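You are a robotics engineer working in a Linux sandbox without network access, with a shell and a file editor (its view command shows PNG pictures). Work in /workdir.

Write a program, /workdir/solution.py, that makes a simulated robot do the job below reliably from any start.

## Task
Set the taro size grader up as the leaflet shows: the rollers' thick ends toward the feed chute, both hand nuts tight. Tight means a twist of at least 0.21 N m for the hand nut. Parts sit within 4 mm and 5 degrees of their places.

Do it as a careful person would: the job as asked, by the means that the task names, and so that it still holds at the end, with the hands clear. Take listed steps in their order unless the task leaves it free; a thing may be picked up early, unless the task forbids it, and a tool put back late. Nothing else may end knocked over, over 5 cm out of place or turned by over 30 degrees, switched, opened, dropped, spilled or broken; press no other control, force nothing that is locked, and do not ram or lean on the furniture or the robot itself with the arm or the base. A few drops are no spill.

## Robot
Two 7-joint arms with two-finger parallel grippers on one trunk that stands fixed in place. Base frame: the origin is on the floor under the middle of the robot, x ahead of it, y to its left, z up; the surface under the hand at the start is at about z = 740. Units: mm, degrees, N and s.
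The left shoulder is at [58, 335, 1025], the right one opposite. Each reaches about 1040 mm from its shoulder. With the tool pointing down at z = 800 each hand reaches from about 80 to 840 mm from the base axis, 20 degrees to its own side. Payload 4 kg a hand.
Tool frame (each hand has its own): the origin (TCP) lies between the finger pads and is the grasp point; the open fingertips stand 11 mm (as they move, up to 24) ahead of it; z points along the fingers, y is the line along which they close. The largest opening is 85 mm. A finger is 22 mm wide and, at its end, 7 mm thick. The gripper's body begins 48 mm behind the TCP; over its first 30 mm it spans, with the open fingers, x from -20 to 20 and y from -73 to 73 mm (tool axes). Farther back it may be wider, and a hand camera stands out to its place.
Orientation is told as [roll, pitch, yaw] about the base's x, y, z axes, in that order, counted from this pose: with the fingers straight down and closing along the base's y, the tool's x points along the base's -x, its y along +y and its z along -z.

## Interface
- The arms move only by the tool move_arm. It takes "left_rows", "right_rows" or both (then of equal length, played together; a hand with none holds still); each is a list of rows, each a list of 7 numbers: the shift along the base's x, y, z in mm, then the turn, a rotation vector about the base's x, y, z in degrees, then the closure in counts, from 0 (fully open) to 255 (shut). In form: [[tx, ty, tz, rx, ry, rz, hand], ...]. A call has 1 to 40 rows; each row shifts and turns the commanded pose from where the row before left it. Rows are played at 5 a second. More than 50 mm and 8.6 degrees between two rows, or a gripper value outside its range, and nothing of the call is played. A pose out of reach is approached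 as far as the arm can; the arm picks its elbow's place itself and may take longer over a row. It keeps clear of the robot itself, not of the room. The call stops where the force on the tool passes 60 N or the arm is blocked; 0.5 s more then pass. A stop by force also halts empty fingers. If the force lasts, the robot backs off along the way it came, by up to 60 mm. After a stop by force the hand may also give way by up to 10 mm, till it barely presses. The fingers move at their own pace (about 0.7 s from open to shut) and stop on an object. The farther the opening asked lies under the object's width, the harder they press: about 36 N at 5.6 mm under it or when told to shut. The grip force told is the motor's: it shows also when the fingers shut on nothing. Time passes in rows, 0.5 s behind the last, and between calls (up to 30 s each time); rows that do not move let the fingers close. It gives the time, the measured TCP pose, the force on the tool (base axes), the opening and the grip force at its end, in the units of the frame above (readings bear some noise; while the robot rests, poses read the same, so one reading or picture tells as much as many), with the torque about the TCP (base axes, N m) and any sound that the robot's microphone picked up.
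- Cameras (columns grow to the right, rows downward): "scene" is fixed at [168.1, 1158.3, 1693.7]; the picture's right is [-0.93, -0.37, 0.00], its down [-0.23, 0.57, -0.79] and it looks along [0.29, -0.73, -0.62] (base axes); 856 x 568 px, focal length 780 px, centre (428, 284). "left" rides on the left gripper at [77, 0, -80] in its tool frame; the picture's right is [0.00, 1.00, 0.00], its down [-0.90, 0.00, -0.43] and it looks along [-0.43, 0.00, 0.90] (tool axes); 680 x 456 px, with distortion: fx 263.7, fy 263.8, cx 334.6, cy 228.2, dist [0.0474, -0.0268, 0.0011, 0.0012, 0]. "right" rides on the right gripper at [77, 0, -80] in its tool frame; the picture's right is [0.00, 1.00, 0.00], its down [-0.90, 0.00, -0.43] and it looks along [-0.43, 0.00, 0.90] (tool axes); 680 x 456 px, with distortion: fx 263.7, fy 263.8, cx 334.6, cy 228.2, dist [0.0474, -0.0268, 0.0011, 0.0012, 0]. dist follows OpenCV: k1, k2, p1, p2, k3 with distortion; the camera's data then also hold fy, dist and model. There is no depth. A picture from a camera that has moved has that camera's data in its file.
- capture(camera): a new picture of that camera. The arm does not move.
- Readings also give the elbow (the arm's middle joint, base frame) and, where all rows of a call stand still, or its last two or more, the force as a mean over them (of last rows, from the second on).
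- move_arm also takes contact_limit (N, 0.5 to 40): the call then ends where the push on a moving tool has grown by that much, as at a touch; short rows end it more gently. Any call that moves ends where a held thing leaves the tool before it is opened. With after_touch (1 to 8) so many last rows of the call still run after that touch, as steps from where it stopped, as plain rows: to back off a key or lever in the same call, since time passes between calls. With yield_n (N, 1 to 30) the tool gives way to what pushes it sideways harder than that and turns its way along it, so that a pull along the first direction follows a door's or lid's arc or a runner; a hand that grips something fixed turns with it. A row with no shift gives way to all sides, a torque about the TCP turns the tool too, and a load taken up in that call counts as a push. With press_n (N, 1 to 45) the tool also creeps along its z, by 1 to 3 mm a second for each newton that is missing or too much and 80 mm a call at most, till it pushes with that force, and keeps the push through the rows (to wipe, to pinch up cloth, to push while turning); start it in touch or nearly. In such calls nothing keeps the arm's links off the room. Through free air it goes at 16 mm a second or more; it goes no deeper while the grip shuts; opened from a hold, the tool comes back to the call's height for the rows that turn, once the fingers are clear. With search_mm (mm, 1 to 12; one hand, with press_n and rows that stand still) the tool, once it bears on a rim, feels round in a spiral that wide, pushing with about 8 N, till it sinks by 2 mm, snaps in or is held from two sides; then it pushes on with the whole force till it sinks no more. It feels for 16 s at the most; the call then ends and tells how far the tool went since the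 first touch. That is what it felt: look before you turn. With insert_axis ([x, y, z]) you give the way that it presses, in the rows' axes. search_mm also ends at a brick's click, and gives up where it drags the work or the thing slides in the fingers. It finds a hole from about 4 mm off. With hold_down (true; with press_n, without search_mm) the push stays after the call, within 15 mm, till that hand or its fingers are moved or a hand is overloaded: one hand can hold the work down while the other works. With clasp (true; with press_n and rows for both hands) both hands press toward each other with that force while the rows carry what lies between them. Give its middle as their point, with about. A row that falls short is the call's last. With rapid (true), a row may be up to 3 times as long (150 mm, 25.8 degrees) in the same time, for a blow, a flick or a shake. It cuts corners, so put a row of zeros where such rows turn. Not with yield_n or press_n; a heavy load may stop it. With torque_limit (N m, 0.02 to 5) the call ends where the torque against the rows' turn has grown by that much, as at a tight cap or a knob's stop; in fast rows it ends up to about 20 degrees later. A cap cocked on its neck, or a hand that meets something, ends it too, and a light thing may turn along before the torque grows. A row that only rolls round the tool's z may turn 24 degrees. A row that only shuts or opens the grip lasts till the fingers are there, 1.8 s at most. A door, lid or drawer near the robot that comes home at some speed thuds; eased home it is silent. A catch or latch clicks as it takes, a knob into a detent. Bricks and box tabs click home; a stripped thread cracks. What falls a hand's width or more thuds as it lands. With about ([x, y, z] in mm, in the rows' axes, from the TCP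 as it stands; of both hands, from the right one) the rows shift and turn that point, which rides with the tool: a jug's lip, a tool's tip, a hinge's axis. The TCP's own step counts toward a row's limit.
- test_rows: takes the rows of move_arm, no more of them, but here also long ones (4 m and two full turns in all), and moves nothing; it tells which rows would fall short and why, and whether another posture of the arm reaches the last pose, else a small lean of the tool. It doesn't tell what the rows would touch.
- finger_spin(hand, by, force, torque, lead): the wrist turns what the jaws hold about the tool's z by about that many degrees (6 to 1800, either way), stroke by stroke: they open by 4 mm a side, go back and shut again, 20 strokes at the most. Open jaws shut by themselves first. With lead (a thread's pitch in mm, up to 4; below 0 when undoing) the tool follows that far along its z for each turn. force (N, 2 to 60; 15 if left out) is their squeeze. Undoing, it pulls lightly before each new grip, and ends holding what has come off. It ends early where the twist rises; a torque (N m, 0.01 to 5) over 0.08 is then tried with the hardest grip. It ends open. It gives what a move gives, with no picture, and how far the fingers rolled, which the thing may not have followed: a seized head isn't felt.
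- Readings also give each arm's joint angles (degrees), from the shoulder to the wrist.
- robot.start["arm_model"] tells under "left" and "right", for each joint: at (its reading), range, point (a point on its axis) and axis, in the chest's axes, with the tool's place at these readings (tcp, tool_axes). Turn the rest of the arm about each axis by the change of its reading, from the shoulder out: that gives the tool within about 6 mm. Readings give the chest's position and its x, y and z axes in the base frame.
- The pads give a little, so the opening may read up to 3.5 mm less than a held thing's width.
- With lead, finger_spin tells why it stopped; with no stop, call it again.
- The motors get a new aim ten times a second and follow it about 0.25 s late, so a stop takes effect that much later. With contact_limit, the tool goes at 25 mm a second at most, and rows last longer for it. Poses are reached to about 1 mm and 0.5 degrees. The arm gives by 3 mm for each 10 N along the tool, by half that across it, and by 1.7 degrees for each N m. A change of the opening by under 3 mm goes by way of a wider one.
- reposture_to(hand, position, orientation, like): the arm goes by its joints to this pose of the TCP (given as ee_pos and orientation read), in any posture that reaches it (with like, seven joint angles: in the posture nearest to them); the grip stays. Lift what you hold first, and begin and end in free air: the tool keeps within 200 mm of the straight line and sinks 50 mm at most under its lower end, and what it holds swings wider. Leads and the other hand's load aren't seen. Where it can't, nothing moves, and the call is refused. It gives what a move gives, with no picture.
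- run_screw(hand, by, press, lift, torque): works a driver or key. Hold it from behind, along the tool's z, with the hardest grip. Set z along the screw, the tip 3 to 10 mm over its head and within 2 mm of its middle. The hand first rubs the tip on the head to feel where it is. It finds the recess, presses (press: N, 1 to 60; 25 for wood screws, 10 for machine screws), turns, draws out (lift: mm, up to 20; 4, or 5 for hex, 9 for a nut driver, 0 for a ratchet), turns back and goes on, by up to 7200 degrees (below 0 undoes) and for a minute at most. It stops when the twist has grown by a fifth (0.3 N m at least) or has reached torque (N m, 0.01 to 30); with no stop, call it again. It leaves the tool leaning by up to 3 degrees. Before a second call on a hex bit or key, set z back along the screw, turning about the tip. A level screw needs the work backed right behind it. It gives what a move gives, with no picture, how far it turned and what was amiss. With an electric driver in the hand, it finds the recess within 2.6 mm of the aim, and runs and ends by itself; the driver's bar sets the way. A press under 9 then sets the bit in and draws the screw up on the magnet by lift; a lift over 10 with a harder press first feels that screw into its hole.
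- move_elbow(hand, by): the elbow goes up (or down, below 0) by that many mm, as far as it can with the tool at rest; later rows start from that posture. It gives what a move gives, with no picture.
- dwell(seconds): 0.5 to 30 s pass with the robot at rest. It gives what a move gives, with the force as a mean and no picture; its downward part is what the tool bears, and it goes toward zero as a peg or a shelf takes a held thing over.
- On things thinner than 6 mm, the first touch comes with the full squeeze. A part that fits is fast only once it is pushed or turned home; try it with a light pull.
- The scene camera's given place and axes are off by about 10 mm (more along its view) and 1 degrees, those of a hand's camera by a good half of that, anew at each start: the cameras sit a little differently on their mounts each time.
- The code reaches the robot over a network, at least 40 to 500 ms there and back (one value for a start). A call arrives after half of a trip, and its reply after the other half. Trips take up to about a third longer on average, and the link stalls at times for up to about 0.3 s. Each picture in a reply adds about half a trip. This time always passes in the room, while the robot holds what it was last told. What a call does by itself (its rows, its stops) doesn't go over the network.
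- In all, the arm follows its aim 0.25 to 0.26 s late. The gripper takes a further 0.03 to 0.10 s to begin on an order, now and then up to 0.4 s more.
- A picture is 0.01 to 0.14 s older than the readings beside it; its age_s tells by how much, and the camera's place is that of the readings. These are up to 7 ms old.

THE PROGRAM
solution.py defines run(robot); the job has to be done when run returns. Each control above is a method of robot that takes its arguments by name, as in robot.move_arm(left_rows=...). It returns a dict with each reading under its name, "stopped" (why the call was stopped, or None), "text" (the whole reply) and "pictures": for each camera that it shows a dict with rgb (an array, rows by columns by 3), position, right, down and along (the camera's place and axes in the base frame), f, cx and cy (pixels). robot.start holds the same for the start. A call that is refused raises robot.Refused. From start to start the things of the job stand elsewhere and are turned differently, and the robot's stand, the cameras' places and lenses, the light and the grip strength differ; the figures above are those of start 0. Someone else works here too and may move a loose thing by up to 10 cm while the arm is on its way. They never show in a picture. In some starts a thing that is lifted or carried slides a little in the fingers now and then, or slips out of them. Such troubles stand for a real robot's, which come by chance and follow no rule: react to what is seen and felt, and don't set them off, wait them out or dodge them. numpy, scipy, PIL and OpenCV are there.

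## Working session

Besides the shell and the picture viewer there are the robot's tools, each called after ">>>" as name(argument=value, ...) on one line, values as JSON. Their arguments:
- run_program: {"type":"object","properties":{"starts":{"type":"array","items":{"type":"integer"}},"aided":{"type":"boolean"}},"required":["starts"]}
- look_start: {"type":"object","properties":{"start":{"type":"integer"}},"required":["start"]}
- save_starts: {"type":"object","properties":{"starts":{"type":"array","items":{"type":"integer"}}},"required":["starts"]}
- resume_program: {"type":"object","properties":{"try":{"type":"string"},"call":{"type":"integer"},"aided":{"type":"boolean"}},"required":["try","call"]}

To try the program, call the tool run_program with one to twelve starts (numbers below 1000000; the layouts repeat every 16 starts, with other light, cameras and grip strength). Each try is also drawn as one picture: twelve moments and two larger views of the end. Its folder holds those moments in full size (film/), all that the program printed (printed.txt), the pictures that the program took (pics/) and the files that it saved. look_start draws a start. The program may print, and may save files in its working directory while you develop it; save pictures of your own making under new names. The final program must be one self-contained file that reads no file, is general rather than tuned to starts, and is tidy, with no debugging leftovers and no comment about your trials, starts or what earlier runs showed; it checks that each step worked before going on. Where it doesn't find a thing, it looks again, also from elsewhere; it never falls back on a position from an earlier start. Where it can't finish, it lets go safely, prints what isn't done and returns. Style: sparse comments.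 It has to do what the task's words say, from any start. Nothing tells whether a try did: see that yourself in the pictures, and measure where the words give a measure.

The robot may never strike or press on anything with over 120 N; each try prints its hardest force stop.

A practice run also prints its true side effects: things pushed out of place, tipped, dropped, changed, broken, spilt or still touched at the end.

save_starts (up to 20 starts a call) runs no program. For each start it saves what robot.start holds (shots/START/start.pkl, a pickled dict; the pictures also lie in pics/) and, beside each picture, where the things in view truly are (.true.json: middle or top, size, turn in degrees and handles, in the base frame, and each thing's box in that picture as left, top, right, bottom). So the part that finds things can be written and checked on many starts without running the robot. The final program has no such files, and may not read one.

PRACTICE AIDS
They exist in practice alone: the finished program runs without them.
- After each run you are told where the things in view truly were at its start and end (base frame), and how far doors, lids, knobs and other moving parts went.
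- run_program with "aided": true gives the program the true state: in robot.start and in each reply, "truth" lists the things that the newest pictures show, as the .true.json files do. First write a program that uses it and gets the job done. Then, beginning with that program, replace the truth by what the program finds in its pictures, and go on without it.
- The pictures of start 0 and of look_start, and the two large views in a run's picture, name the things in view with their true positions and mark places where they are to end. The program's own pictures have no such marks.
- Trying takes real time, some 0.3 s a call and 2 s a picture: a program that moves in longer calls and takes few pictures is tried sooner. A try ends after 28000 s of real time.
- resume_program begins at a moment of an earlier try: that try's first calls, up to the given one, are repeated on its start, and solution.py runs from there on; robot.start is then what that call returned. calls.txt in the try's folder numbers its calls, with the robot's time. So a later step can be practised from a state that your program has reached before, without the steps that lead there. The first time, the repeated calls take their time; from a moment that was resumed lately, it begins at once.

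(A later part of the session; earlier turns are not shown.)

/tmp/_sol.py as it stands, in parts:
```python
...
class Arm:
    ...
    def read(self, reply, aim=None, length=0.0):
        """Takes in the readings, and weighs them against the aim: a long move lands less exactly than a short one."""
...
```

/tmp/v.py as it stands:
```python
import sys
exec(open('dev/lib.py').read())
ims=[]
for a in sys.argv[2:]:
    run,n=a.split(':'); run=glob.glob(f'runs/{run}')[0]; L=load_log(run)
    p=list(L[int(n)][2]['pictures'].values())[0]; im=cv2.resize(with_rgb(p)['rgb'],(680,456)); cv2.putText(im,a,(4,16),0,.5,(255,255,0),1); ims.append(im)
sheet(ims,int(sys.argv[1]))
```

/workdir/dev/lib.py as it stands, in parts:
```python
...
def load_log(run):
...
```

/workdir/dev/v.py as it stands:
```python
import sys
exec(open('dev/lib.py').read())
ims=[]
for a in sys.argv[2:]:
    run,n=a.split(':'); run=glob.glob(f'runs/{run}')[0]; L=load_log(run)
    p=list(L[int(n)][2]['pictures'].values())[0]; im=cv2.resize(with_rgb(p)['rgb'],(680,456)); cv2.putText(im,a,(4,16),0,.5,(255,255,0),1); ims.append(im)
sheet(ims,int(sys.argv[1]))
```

```bash
cd /workdir && sed -n 130,142p runs/011_start9/calls.txt | cut -c1-200; cat > /tmp/t.py <<'E'
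exec(open('/workdir/dev/lib.py').read())
L=load_log('/workdir/runs/011_start9')
for n in (136,137,138):
    name,kw,r=L[n]; print(n,name,kw if name!='move_arm' else '', {k:v for k,v in r.items() if k not in('pictures','truth','text')} if name!='capture' else '', [t for t in r.get('truth',[]) if 'nut' in t['name']] if name=='capture' else '')
print(L[136][2]['text'])
E
python3 /tmp/t.py
```

```text
130 359.1 s finger_spin
131 359.4 s capture
132 418.7 s finger_spin
133 418.9 s capture
134 479.1 s finger_spin
135 479.4 s capture
136 502.8 s finger_spin
137 503.1 s capture
138 504.6 s move_arm
139 506.6 s move_arm
140 506.9 s capture
141 511.7 s move_arm
142 512.0 s capture
136 finger_spin {'hand': 'left', 'by': 720, 'force': 15, 'torque': 0.3, 'lead': 1.25} {'stopped': 'the twist at the wrist rose to the torque asked for', 't': 502.8, 'left_ee_pos': [624.2, 203.8, 907.7], 'left_orientation': [-0.1, -0.1, 142.8], 'left_ft_force': [0.4, 0.9, -0.7], 'left_mean force': [0.31, 0.2, 0.09], 'left_torque': [0.03, 0.0, -0.02], 'left_grip_width': 47.3, 'left_grip_force': 0.0, 'left_joint angles': [9.3, 43.2, -6.3, 68.6, 4.8, 68.6, 21.5], 'left_elbow': [342.9, 288.8, 1331.0], 'right_ee_pos': [291.0, -399.1, 1066.3], 'right_orientation': [0.0, 14.9, -179.7], 'right_ft_force': [-0.5, 0.3, 0.3], 'right_mean force': [0.01, -0.25, 0.11], 'right_torque': [0.0, 0.01, -0.02], 'right_grip_width': 85.5, 'right_grip_force': 0.0, 'right_joint angles': [-20.8, -20.0, 2.7, 120.1, -5.5, 66.3, 25.3], 'right_elbow': [-77.1, -282.2, 1420.2], 'chest position': [-0.1, -0.0, 1024.8], 'chest axes': [[1.0, 0.0, 0.0], [0.0, 1.0, 0.0], [0.0, 0.0, 1.0]], 'fingers rolled': 25.0, 'strokes': 2} 
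137 capture {'camera': 'left'}  [{'name': 'hand nut', 'centre': [624.0, 204.0, 884.0], 'size': [32.0, 32.0, 19.0], 'yaw': -15.0, 'tilt': 0, 'foot_top_z': [875.0, 894.0]}, {'name': 'hand nut', 'centre': [420.0, 9.0, 749.0], 'size': [32.0, 32.0, 19.0], 'yaw': 168.0, 'tilt': 0, 'foot_top_z': [740.0, 759.0]}]
138 move_arm  {'stopped': None, 't': 504.6, 'left_ee_pos': [624.2, 203.8, 907.7], 'left_orientation': [-0.1, -0.1, 142.8], 'left_ft_force': [0.5, 0.0, -0.3], 'left_mean force': [-0.13, -0.02, -0.04], 'left_torque': [0.03, 0.02, 0.0], 'left_grip_width': 47.3, 'left_grip_force': 0.1, 'left_joint angles': [9.3, 43.2, -6.3, 68.6, 4.8, 68.6, 21.5], 'left_elbow': [342.9, 288.8, 1331.0], 'right_ee_pos': [291.0, -399.1, 1066.3], 'right_orientation': [0.0, 14.9, -179.8], 'right_ft_force': [0.3, -0.4, 0.0], 'right_mean force': [0.02, 0.01, -0.2], 'right_torque': [-0.01, 0.0, -0.01], 'right_grip_width': 85.5, 'right_grip_force': 0.1, 'right_joint angles': [-20.8, -20.0, 2.7, 120.1, -5.5, 66.3, 25.3], 'right_elbow': [-77.1, -282.2, 1420.2], "left joints allow a turn about the tool's z of": [180.0, -230.0], 'chest position': [-0.1, -0.0, 1024.8], 'chest axes': [[1.0, 0.0, 0.0], [0.0, 1.0, 0.0], [0.0, 0.0, 1.0]]} 
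t: 502.8
left_ee_pos: [624.2, 203.8, 907.7]
left_orientation: [-0.1, -0.1, 142.8]
left_ft_force: [0.4, 0.9, -0.7]
left_mean force: [0.31, 0.2, 0.09]
left_torque: [0.03, 0.0, -0.02]
left_grip_width: 47.3
left_grip_force: 0.0
left_joint angles: [9.3, 43.2, -6.3, 68.6, 4.8, 68.6, 21.5]
left_elbow: [342.9, 288.8, 1331.0]
right_ee_pos: [291.0, -399.1, 1066.3]
right_orientation: [0.0, 14.9, -179.7]
right_ft_force: [-0.5, 0.3, 0.3]
right_mean force: [0.01, -0.25, 0.11]
right_torque: [0.0, 0.01, -0.02]
right_grip_width: 85.5
right_grip_force: 0.0
right_joint angles: [-20.8, -20.0, 2.7, 120.1, -5.5, 66.3, 25.3]
right_elbow: [-77.1, -282.2, 1420.2]
chest position: [-0.1, -0.0, 1024.8]
chest axes: [[1.0, 0.0, 0.0], [0.0, 1.0, 0.0], [0.0, 0.0, 1.0]]
fingers rolled: 25.0
strokes: 2
stopped: the twist at the wrist rose to the torque asked for
```

```bash
cd /workdir && cat > solution.py <<'E'
def run(robot):
    z=[0,0,0,0,0,0,255]
    r=robot.move_arm(left_rows=[z]*6)
    for k in range(22):
        r=robot.move_arm(left_rows=[[0,0,0,0,0,-(0.5 if k<4 else 2.5),255],z,z,z])
        c=robot.capture(camera='left')
        y=[(t['yaw'],t['centre'][2]) for t in c.get('truth',[]) if 'nut' in t['name'] and t['centre'][2]>800]
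        s=[l for l in r['text'].split('\n') if 'sound' in l or 'heard' in l or 'crack' in l]
        print(r['left_orientation'][2], r['left_torque'][2], y, s)
        if r['left_torque'][2]>0.75: break
E
```

```text
(no output)
```

>>> resume_program(try="011_start9", call=137, aided=true)

```text
start 9: the program ran to its end; ended at 544 s after 45 calls; force stops 0; side effects: grader nut is still touched; picture: runs/012_start9/film.png
truly, at the start (base frame, mm): green grade cup middle [694.0, -226.0, 768.0], turned -74.0 degrees; yellow grade cup middle [463.0, -378.0, 768.0], turned -64.0 degrees; orange grade cup middle [658.0, -398.0, 768.0], turned -62.0 degrees; red grade cup middle [476.0, -214.0, 768.0], turned 116.0 degrees; stepped roller middle [486.0, 69.0, 770.0], turned -90.0 degrees; keeper bar middle [590.0, 393.0, 745.0], turned -55.0 degrees; stepped roller middle [558.0, 68.0, 770.0], turned -90.0 degrees; keeper bar middle [425.0, 371.0, 745.0], turned -24.0 degrees; feed chute middle [785.0, 467.0, 766.0], turned 55.0 degrees; hand nut middle [541.0, 561.0, 749.0], turned 95.0 degrees; hand nut middle [420.0, 9.0, 749.0], turned 168.0 degrees; roller rest middle [521.0, 69.0, 756.0], turned -90.0 degrees
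truly, at the end (base frame, mm): green grade cup middle [694.0, -226.0, 768.0], turned -74.0 degrees; yellow grade cup middle [463.0, -378.0, 768.0], turned -64.0 degrees; orange grade cup middle [658.0, -398.0, 768.0], turned -62.0 degrees; red grade cup middle [476.0, -214.0, 768.0], turned 116.0 degrees; stepped roller middle [486.0, 69.0, 770.0], turned -90.0 degrees; keeper bar middle [695.0, -154.0, 870.0], turned -90.0 degrees; stepped roller middle [558.0, 68.0, 770.0], turned -90.0 degrees; keeper bar middle [695.0, 204.0, 870.0], turned -90.0 degrees; feed chute middle [785.0, 467.0, 766.0], turned 55.0 degrees; hand nut middle [624.0, 204.0, 884.0], turned -38.0 degrees; hand nut middle [420.0, 9.0, 749.0], turned 168.0 degrees; roller rest middle [521.0, 69.0, 756.0], turned -90.0 degrees; leaflet middle [905.0, 54.0, 873.0], turned -88.0 degrees
144.3 0.07 [(-14.0, 884.0)] []
143.9 0.11 [(-14.0, 884.0)] []
143.6 0.12 [(-14.0, 884.0)] []
142.9 0.15 [(-15.0, 884.0)] []
140.7 0.23 [(-17.0, 884.0)] []
138.2 0.23 [(-19.0, 884.0)] []
135.6 0.24 [(-21.0, 884.0)] []
133.5 0.24 [(-23.0, 884.0)] []
130.6 0.5 [(-25.0, 884.0)] []
128.4 0.41 [(-27.0, 884.0)] []
126.0 0.4 [(-29.0, 884.0)] []
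123.5 0.4 [(-32.0, 884.0)] []
121.2 0.64 [(-33.0, 884.0)] []
118.8 0.58 [(-35.0, 884.0)] []
116.1 0.57 [(-36.0, 884.0)] []
113.4 0.45 [(-36.0, 884.0)] []
111.0 0.43 [(-37.0, 884.0)] []
108.5 0.33 [(-37.0, 884.0)] []
105.5 0.26 [(-37.0, 884.0)] []
103.3 0.4 [(-38.0, 884.0)] []
100.8 0.27 [(-38.0, 884.0)] []
98.3 0.38 [(-38.0, 884.0)] []
```

```bash
cd /workdir && cat > solution.py <<'E'
def run(robot):
    z=[0,0,0,0,0,0,255]
    def step(a):
        r=robot.move_arm(left_rows=[[0,0,0,0,0,a,255],z,z])
        c=robot.capture(camera='left')
        y=[t['yaw'] for t in c.get('truth',[]) if 'nut' in t['name'] and t['centre'][2]>800]
        s=[l for l in r['text'].split('\n') if 'sound' in l or 'heard' in l or 'crack' in l]
        print(r['left_orientation'][2], r['left_torque'][2], *y, *s, r['left_ft_force'], end=' | ')
        return r
    print([t['yaw'] for t in robot.start.get('truth',[]) if 'nut' in t['name'] and t['centre'][2]>800], robot.start['left_orientation'], robot.start['left_joint angles'] if 'left_joint angles' in robot.start else '')
    r=robot.move_arm(left_rows=[z]*6)
    for k in range(8): step(2)
    print()
    for k in range(36): step(-1.5)
    print()
    for k in range(14): step(1.5)
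E
sed -i "s/, robot.start\['left_orientation'\], robot.start\['left_joint angles'\] if 'left_joint angles' in robot.start else ''//" solution.py
```

```text
(no output)
```

>>> resume_program(try="011_start9", call=135, aided=true)

```text
start 9: the program ran to its end; ended at 579 s after 117 calls; force stops 0; side effects: grader nut is still touched; picture: runs/013_start9/film.png
truly, at the start (base frame, mm): green grade cup middle [694.0, -226.0, 768.0], turned -74.0 degrees; yellow grade cup middle [463.0, -378.0, 768.0], turned -64.0 degrees; orange grade cup middle [658.0, -398.0, 768.0], turned -62.0 degrees; red grade cup middle [476.0, -214.0, 768.0], turned 116.0 degrees; stepped roller middle [486.0, 69.0, 770.0], turned -90.0 degrees; keeper bar middle [590.0, 393.0, 745.0], turned -55.0 degrees; stepped roller middle [558.0, 68.0, 770.0], turned -90.0 degrees; keeper bar middle [425.0, 371.0, 745.0], turned -24.0 degrees; feed chute middle [785.0, 467.0, 766.0], turned 55.0 degrees; hand nut middle [541.0, 561.0, 749.0], turned 95.0 degrees; hand nut middle [420.0, 9.0, 749.0], turned 168.0 degrees; roller rest middle [521.0, 69.0, 756.0], turned -90.0 degrees
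truly, at the end (base frame, mm): green grade cup middle [694.0, -226.0, 768.0], turned -74.0 degrees; yellow grade cup middle [463.0, -378.0, 768.0], turned -64.0 degrees; orange grade cup middle [658.0, -398.0, 768.0], turned -62.0 degrees; red grade cup middle [476.0, -214.0, 768.0], turned 116.0 degrees; stepped roller middle [486.0, 69.0, 770.0], turned -90.0 degrees; keeper bar middle [695.0, -154.0, 870.0], turned -90.0 degrees; stepped roller middle [558.0, 68.0, 770.0], turned -90.0 degrees; keeper bar middle [695.0, 204.0, 870.0], turned -90.0 degrees; feed chute middle [785.0, 467.0, 766.0], turned 55.0 degrees; hand nut middle [624.0, 204.0, 884.0], turned 5.0 degrees; hand nut middle [420.0, 9.0, 749.0], turned 168.0 degrees; roller rest middle [521.0, 69.0, 756.0], turned -90.0 degrees; leaflet middle [905.0, 54.0, 873.0], turned -88.0 degrees
[4.0]
1.3 -0.01 6.0 [0.0, -0.9, 0.3] | 3.6 -0.07 8.0 [-0.1, -0.9, 0.5] | 5.3 -0.05 10.0 [-0.5, 0.6, -0.5] | 7.6 -0.04 12.0 [-0.5, 0.0, -0.2] | 9.4 -0.06 14.0 [-0.3, -0.5, 0.0] | 11.3 -0.01 16.0 [0.5, -0.5, 0.4] | 13.6 0.0 18.0 [-1.0, 0.1, -0.2] | 15.4 -0.03 20.0 [0.3, 0.1, 0.1] | 
14.1 0.02 19.0 [0.4, -0.1, -0.3] | 12.6 0.02 17.0 [-0.4, 0.4, 0.2] | 11.4 0.02 16.0 [-0.2, -0.4, -0.1] | 9.6 0.0 14.0 [-0.3, 0.5, 0.1] | 8.3 0.04 13.0 [0.4, 0.6, 0.0] | 6.6 0.0 11.0 [1.2, 0.4, -0.6] | 5.1 0.05 10.0 [0.0, 0.4, -0.3] | 3.6 0.05 8.0 [0.4, -0.1, -1.1] | 2.1 0.06 7.0 [-0.5, 0.7, 0.4] | 0.6 0.07 5.0 [-0.2, -0.2, 0.3] | -0.8 0.05 4.0 [0.2, -0.3, 0.8] | -2.5 0.04 2.0 [0.0, 0.2, -0.1] | -3.6 0.04 1.0 [0.8, 1.2, 0.3] | -5.3 0.05 0.0 [-0.4, 1.4, -0.2] | -6.8 0.12 -2.0 [-0.1, 0.5, -0.3] | -8.2 0.0 -3.0 [-0.6, -0.7, 0.9] | -9.9 -0.02 -5.0 [-0.7, 0.5, 0.3] | -11.3 -0.08 -6.0 [0.8, 0.5, 0.8] | -12.8 0.2 -7.0 [0.0, 0.2, -0.5] | -14.2 0.21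 -8.0 [0.5, -0.6, 0.0] | -15.7 0.06 -9.0 [-0.5, 0.4, 0.2] | -17.2 0.23 -10.0 [-0.1, 0.5, 0.9] | -18.6 0.11 -11.0 [-0.5, -0.4, 0.3] | -20.0 0.13 -11.0 [0.1, 0.5, 0.2] | -21.9 0.01 -11.0 [-1.1, 0.4, 0.2] | -23.2 0.07 -11.0 [-1.0, -0.1, -1.0] | -24.8 0.08 -11.0 [0.8, 0.9, 0.1] | -26.5 -0.1 -11.0 [-1.6, 2.2, 0.9] | -28.0 -0.01 -11.0 [1.6, 0.5, -0.3] | -29.3 -0.05 -11.0 [-0.1, -0.1, -0.2] | -31.0 -0.01 -11.0 [1.3, 0.5, 0.0] | -32.2 0.18 -11.0 [-0.6, 0.6, 1.0] | -33.7 0.28 -12.0 [0.7, 0.4, -0.2] | -35.1 0.24 -13.0 [1.0, -0.8, -0.1] | -36.4 0.16 -14.0 [2.2, 1.8, 0.3] | -38.1 0.38 -15.0 [0.1, 0.4, 0.1] | 
-37.4 -0.14 -15.0 [0.2, 0.6, -0.4] | -35.6 -0.26 -13.0 [-0.6, 0.0, 0.3] | -34.1 -0.23 -12.0 [-1.1, -0.4, 1.3] | -32.6 -0.05 -10.0 [0.8, 1.6, 0.9] | -31.1 0.0 -9.0 [0.6, 0.2, 0.8] | -29.6 0.06 -7.0 [0.4, 0.1, 0.0] | -28.0 0.06 -6.0 [0.5, 0.8, 0.1] | -26.4 -0.01 -4.0 [-0.1, -0.7, 0.5] | -24.9 0.0 -3.0 [0.8, 1.1, -0.5] | -23.3 -0.07 -1.0 [-0.6, -0.6, 1.1] | -22.3 -0.06 0.0 [-0.2, -1.3, 1.2] | -20.5 -0.04 2.0 [-0.4, -0.2, -0.1] | -19.3 -0.04 3.0 [-1.0, 0.0, 0.1] | -17.6 0.0 5.0 [0.3, 0.0, -0.5] |
```

```bash
cd /workdir && cat > solution.py <<'E'
def run(robot):
    def yaw():
        c=robot.capture(camera='left')
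        return [(t['yaw'],t['centre'][2]) for t in c.get('truth',[]) if 'nut' in t['name'] and t['centre'][2]>800]
    for by,tq in ((360,0.4),(90,0.4),(90,0.4),(90,0.5),(90,0.6),(90,0.8),(90,1.2)):
        r=robot.finger_spin(hand='left',by=by,force=15,torque=tq,lead=1.25)
        s=[l for l in r['text'].split('\n') if not l.startswith(('left','right','chest'))]
        print(by,tq,yaw(),s, r['left_ee_pos'], r['left_orientation'])
E
```

```text
(no output)
```

>>> resume_program(try="011_start9", call=135, aided=true)

```text
start 9: the program ran to its end; ended at 572 s after 14 calls; force stops 0; side effects: none; picture: runs/014_start9/film.png
truly, at the start (base frame, mm): green grade cup middle [694.0, -226.0, 768.0], turned -74.0 degrees; yellow grade cup middle [463.0, -378.0, 768.0], turned -64.0 degrees; orange grade cup middle [658.0, -398.0, 768.0], turned -62.0 degrees; red grade cup middle [476.0, -214.0, 768.0], turned 116.0 degrees; stepped roller middle [486.0, 69.0, 770.0], turned -90.0 degrees; keeper bar middle [590.0, 393.0, 745.0], turned -55.0 degrees; stepped roller middle [558.0, 68.0, 770.0], turned -90.0 degrees; keeper bar middle [425.0, 371.0, 745.0], turned -24.0 degrees; feed chute middle [785.0, 467.0, 766.0], turned 55.0 degrees; hand nut middle [541.0, 561.0, 749.0], turned 95.0 degrees; hand nut middle [420.0, 9.0, 749.0], turned 168.0 degrees; roller rest middle [521.0, 69.0, 756.0], turned -90.0 degrees
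truly, at the end (base frame, mm): green grade cup middle [694.0, -226.0, 768.0], turned -74.0 degrees; yellow grade cup middle [463.0, -378.0, 768.0], turned -64.0 degrees; orange grade cup middle [658.0, -398.0, 768.0], turned -62.0 degrees; red grade cup middle [476.0, -214.0, 768.0], turned 116.0 degrees; stepped roller middle [486.0, 69.0, 770.0], turned -90.0 degrees; keeper bar middle [695.0, -154.0, 870.0], turned -90.0 degrees; stepped roller middle [558.0, 68.0, 770.0], turned -90.0 degrees; keeper bar middle [695.0, 204.0, 870.0], turned -90.0 degrees; feed chute middle [785.0, 467.0, 766.0], turned 55.0 degrees; hand nut middle [624.0, 204.0, 884.0], turned -38.0 degrees; hand nut middle [420.0, 9.0, 749.0], turned 168.0 degrees; roller rest middle [521.0, 69.0, 756.0], turned -90.0 degrees; leaflet middle [905.0, 54.0, 873.0], turned -88.0 degrees
360 0.4 [(-18.0, 884.0)] ['t: 499.1', 'fingers rolled: 54.0', 'strokes: 2', 'stopped: the twist at the wrist rose to the torque asked for'] [623.5, 204.0, 907.0] [-0.1, 0.3, -174.9]
90 0.4 [(-20.0, 884.0)] ['t: 511.2', 'fingers rolled: 1.0', 'strokes: 2', 'stopped: the twist at the wrist rose to the torque asked for'] [623.5, 204.1, 907.2] [0.0, 0.3, -177.1]
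90 0.4 [(-21.0, 884.0)] ['t: 523.2', 'fingers rolled: 1.0', 'strokes: 2', 'stopped: the twist at the wrist rose to the torque asked for'] [623.4, 204.1, 907.3] [0.0, 0.3, -177.6]
90 0.5 [(-26.0, 884.0)] ['t: 535.3', 'fingers rolled: 1.0', 'strokes: 2', 'stopped: the twist at the wrist rose to the torque asked for'] [623.5, 204.1, 907.4] [0.0, 0.3, 177.1]
90 0.6 [(-32.0, 884.0)] ['t: 547.5', 'fingers rolled: 1.0', 'strokes: 2', 'stopped: the twist at the wrist rose to the torque asked for'] [623.5, 204.2, 907.8] [0.0, 0.4, 171.6]
90 0.8 [(-38.0, 884.0)] ['t: 563.6', 'fingers rolled: 90.0', 'strokes: 3'] [623.9, 204.0, 907.7] [-0.4, 0.0, 76.4]
90 1.2 [(-38.0, 884.0)] ['t: 572.0', 'fingers rolled: 90.0', 'strokes: 2'] [623.9, 204.1, 907.6] [0.0, -0.6, -13.9]
```

```bash
cd /workdir && cat > /tmp/t.py <<'E'
exec(open('/workdir/dev/lib.py').read())
L=load_log('/workdir/runs/011_start6')
for n in range(78,98):
    name,kw,r=L[n]
    if name=='capture': print(n,'capture'); continue
    print(n,name,len(kw.get('left_rows',[])), np.round(np.sum(kw['left_rows'],0)[:6]) if 'left_rows' in kw else '', r['left_ee_pos'],r['left_orientation'],r['left_joint angles'],r['left_elbow'])
print([ (j['range']) for j in L[0][2]['arm_model']['left']] if isinstance(L[0][2]['arm_model']['left'],list) else L[0][2]['arm_model']['left']['range'])
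print(L[0][2]['arm_model']['right']['range'])
print(L[0][2]['arm_model']['left'])
E
python3 /tmp/t.py; python3 dev/v.py 2 011_start8:179 011_start8:182
```

```text
78 capture
79 move_arm 11 [ 22.  -7. -37.   0.   0.  -0.] [471.6, 413.8, 794.6] [-0.2, -30.0, -15.7] [-19.2, 34.3, 8.8, 136.0, -117.7, 27.7, -23.2] [283.1, 411.4, 1373.8]
80 move_arm 13 [ 15.  -4. -28.   0.  -0.   0.] [487.6, 409.1, 767.3] [-0.2, -30.0, -15.3] [-15.3, 40.0, 11.1, 134.3, -124.9, 31.0, -18.9] [319.4, 407.7, 1347.8]
81 move_arm 3 [0. 0. 0. 0. 0. 0.] [487.5, 409.0, 767.4] [0.4, -30.1, -15.6] [-14.5, 40.0, 11.8, 134.7, -126.1, 31.5, -17.8] [322.4, 406.3, 1346.4]
82 move_arm 8 [ 0.  0. 70.  0.  0.  0.] [488.1, 409.4, 838.3] [0.0, -29.9, -15.3] [-23.5, 27.0, 0.0, 132.0, -99.4, 18.5, -45.2] [232.2, 409.6, 1400.4]
83 move_arm 9 [ -37. -131.   52.    0.    0.    4.] [450.6, 277.7, 891.1] [0.2, -30.0, -12.0] [-1.1, 12.7, -7.0, 139.0, -133.1, 2.2, -40.7] [152.2, 337.6, 1436.7]
84 move_arm 7 [  -3. -131.   38.    0.    0.    4.] [447.2, 146.9, 926.1] [0.2, -29.8, -8.2] [17.6, 12.9, -19.8, 128.2, -124.0, -21.8, -77.4] [148.2, 307.7, 1433.9]
85 move_arm 18 [ 166. -302.    6.    0.   -0.    8.] [612.3, -156.1, 933.1] [-0.1, -30.1, 0.4] [41.8, 53.0, -22.6, 55.0, -131.8, -62.7, -72.1] [314.1, 111.2, 1278.9]
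86 move_elbow 0  [612.3, -156.2, 933.3] [0.0, -30.2, 0.4] [46.0, 51.7, -11.8, 55.3, -141.4, -59.5, -68.2] [292.4, 99.4, 1288.1]
87 capture
88 move_arm 6 [  1.   2. -16.  -0.  -0.  -0.] [614.3, -154.8, 917.1] [-0.1, -30.2, 0.4] [45.7, 52.5, -11.6, 56.7, -140.7, -57.5, -69.3] [297.3, 95.4, 1281.5]
89 move_arm 3 [-1.  1. -0.  0.  0. -0.] [613.0, -154.4, 916.8] [0.2, -30.2, -0.1] [45.8, 52.3, -11.6, 57.0, -140.5, -57.4, -69.2] [296.5, 95.0, 1283.5]
90 move_arm 3 [ 0.  1.  0. -0.  0.  0.] [613.8, -153.2, 917.7] [0.2, -30.2, -0.1] [45.7, 52.2, -11.7, 57.1, -140.5, -57.4, -69.1] [297.0, 96.1, 1282.2]
91 move_arm 40 [0. 0. 0. 0. 0. 0.] [613.3, -153.1, 892.5] [0.3, -30.2, -0.1] [45.8, 53.6, -11.1, 59.1, -139.4, -54.6, -71.3] [299.7, 93.0, 1275.3]
92 move_arm 6 [0. 0. 0. 0. 0. 0.] [613.1, -153.0, 892.5] [0.3, -30.2, -0.1] [45.8, 53.5, -11.1, 59.2, -139.3, -54.5, -71.3] [299.7, 93.0, 1275.3]
93 move_arm 3 [0. 0. 0. 0. 0. 0.] [613.4, -153.1, 891.8] [0.3, -30.2, -0.1] [45.8, 53.6, -11.1, 59.2, -139.3, -54.5, -71.3] [297.7, 91.6, 1273.1]
94 move_arm 6 [-23.  -0.  39.   0.   0.   0.] [591.7, -153.1, 930.5] [0.2, -30.3, -0.1] [46.7, 49.5, -12.2, 60.4, -139.8, -57.9, -71.3] [282.9, 99.4, 1301.8]
95 capture
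96 move_arm 18 [ 54.  17.  30. -55.  21. 109.] [646.2, -135.9, 960.2] [-10.9, 14.6, 120.1] [37.0, 55.2, -12.9, 37.8, -162.1, -71.0, -167.8] [340.1, 124.0, 1265.7]
97 move_arm 7 [13.  4.  7. -9.  7. 27.] [652.9, -132.8, 965.1] [-5.2, 16.1, 134.5] [39.0, 56.3, -1.4, 33.3, -175.1, -74.0, -175.5] [333.8, 115.3, 1259.5]
[[-175.0, 175.0], [-126.0, 126.0], [-175.0, 175.0], [2.0, 145.0], [-175.0, 175.0], [-117.0, 117.0], [-175.0, 175.0]]
[[-175.0, 175.0], [-126.0, 126.0], [-175.0, 175.0], [2.0, 145.0], [-175.0, 175.0], [-117.0, 117.0], [-175.0, 175.0]]
{'at': [4.61, 18.64, -33.5, 73.1, 10.17, 91.17, 143.48], 'range': [[-175.0, 175.0], [-126.0, 126.0], [-175.0, 175.0], [2.0, 145.0], [-175.0, 175.0], [-117.0, 117.0], [-175.0, 175.0]], 'point': [[60.0, 330.0, -128.4], [60.4, 335.4, 0.0], [128.0, 336.3, 199.3], [191.2, 325.9, 399.8], [355.0, 196.9, 405.2], [440.0, 133.8, 407.4], [440.0, 133.6, 239.9]], 'axis': [[0.0, 0.0, -1.0], [0.0804, 0.9968, 0.0], [0.3186, -0.0257, 0.9476], [0.5883, 0.7891, -0.1764], [0.8037, -0.5946, 0.0206], [0.5948, 0.8039, 0.0001], [0.0001, 0.0, -1.0]], 'slides': [False, False, False, False, False, False, False], 'tcp': [440.0, 133.6, 97.9], 'tool_axes': [[-1.0, -0.0004, -0.0001], [-0.0004, 1.0, 0.0], [0.0001, 0.0, -1.0]]}
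```

View /tmp/a.png

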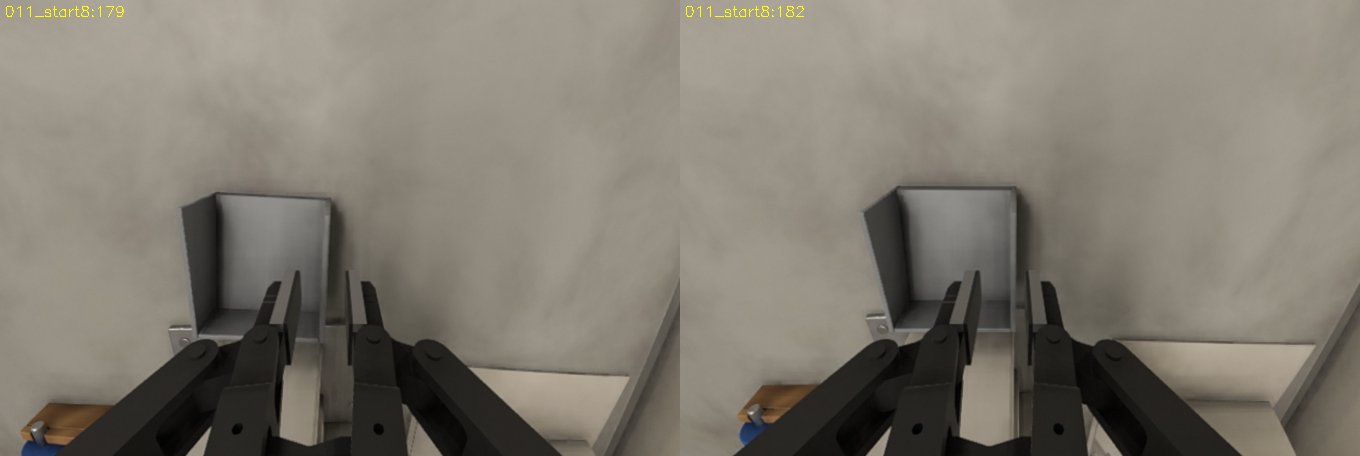

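```bash
cd /workdir && cat > /tmp/t.py <<'E'
exec(open('/workdir/dev/lib.py').read())
L=load_log('/workdir/runs/011_start8')
for n in range(185,188):
    name,kw,r=L[n]
    print(n,name,len(kw.get('left_rows',[])), r['t'], r['left_ee_pos'],r['left_grip_width'],r['left_grip_force'], r['text'].split('\n')[-2:])
E
python3 /tmp/t.py; cat dev/tplan.py; cat dev/v.py
```

```text
185 move_arm 13 763.2 [745.8, 401.6, 793.8] 22.4 0.1 ['chest position: [-0.0, 0.2, 1024.7]', 'chest axes: [[1.0, 0.0, 0.0], [0.0, 1.0, 0.0], [0.0, 0.0, 1.0]]']
186 move_arm 3 764.7 [745.9, 401.6, 793.9] 3.5 37.6 ['chest position: [-0.0, 0.2, 1024.7]', 'chest axes: [[1.0, 0.0, 0.0], [0.0, 1.0, 0.0], [0.0, 0.0, 1.0]]']
187 move_arm 8 766.9 [746.2, 401.8, 864.1] 0.3 34.2 ['chest axes: [[1.0, 0.0, 0.0], [0.0, 1.0, 0.0], [0.0, 0.0, 1.0]]', 'stopped in row 8 (left hand): the held thing left the tool; the commanded pose is now the measured one']
import time,sys
exec(open('dev/lib.py').read())
S=pickle.load(open('/tmp/scenes.pkl','rb'))
def make(run):
    G,Lf,lim,poses=S[run]
    sc=Scene(dict(left=G,right=G)); sc.sights=[(GRADER,G),(LEAFLET,Lf)]; sc.limits=lim
    sc.walls=[(WALL,G@at(x=lim[1,0])),(WALL,G@at(y=lim[0,1],yaw=-90))]
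    for p,T in zip(sc.parts,poses): p.pose=T
    rb=FakeRobot(run); arms=[Arm(rb,h) for h in HANDS]
    for a in arms: teleport(a,a.parking); a.neighbour=arms[a is arms[0]].body()
    return sc,arms
def teleport(a,T): a.pose=a.aim=T; a.roll=a.posture(T).roll
def fmt(T):
    y,l=yaw_and_lean(T); return '(%d,%d,%d y%d l%d,%d)'%(*T[:3,3],y,*l)
def simulate(sc,part,move):
    a,g=move.arm,move.grasp; tool=move.source@g.tool; t3=move.target@g.tool
    try:
        e=Hand(a,sc.obstacles(),g.opening); back=e.way_out(tool,-tool[:3,2]); r1=e.route(back)
        l=Hand(a,sc.obstacles(part),g.width,(part.model,inv(g.tool))); teleport(a,l.way_out(tool,Z))
        up=l.way_out(t3,Z); r2=l.route(up); part.pose=move.target
        teleport(a,Hand(a,sc.obstacles(),let_go_opening(g)).way_out(t3,-t3[:3,2]))
        b=[l.bottom(T)-TABLE for T in r2]
        return 'routes %d/%d z %d mean %d up %d'%(len(r1),len(r2),max(b),np.mean(b),up[2,3]-t3[2,3])
    except Setback as e: part.pose=move.target; return 'ROUTE FAIL '+str(e)
if __name__=='__main__':
  for run in S:
    if len(sys.argv)>1 and run.split('start')[1] not in sys.argv[1:]: continue
    sc,arms=make(run); print(run)
    for part in sc.parts:
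        for _ in range(3):
            t=time.time(); pl=Planner(sc,arms,part); cost,move=pl.direct(); seat=move is not None; t1=time.time()-t
            if not seat: cost,move=pl.staged()
            t2=time.time()-t
            if move is None: print('  ',part.kind.name,'NO PLAN',part.pose[:3,3]); part.pose=part.goal; break
            msg=simulate(sc,part,move)
            print('  ',part.kind.name.split()[-1],move.arm.hand,'seat' if seat else 'STAGE','%.1f'%cost,fmt(move.source@move.grasp.tool),'->',fmt(move.target@move.grasp.tool),move.grasp.opening,msg,'cpu %.1f %.1f %.1f'%(t1,t2,time.time()-t),flush=True)
            if seat: break
import sys
exec(open('dev/lib.py').read())
ims=[]
for a in sys.argv[2:]:
    run,n=a.split(':'); run=glob.glob(f'runs/{run}')[0]; L=load_log(run)
    p=list(L[int(n)][2]['pictures'].values())[0]; im=cv2.resize(with_rgb(p)['rgb'],(680,456)); cv2.putText(im,a,(4,16),0,.5,(255,255,0),1); ims.append(im)
sheet(ims,int(sys.argv[1]))
```

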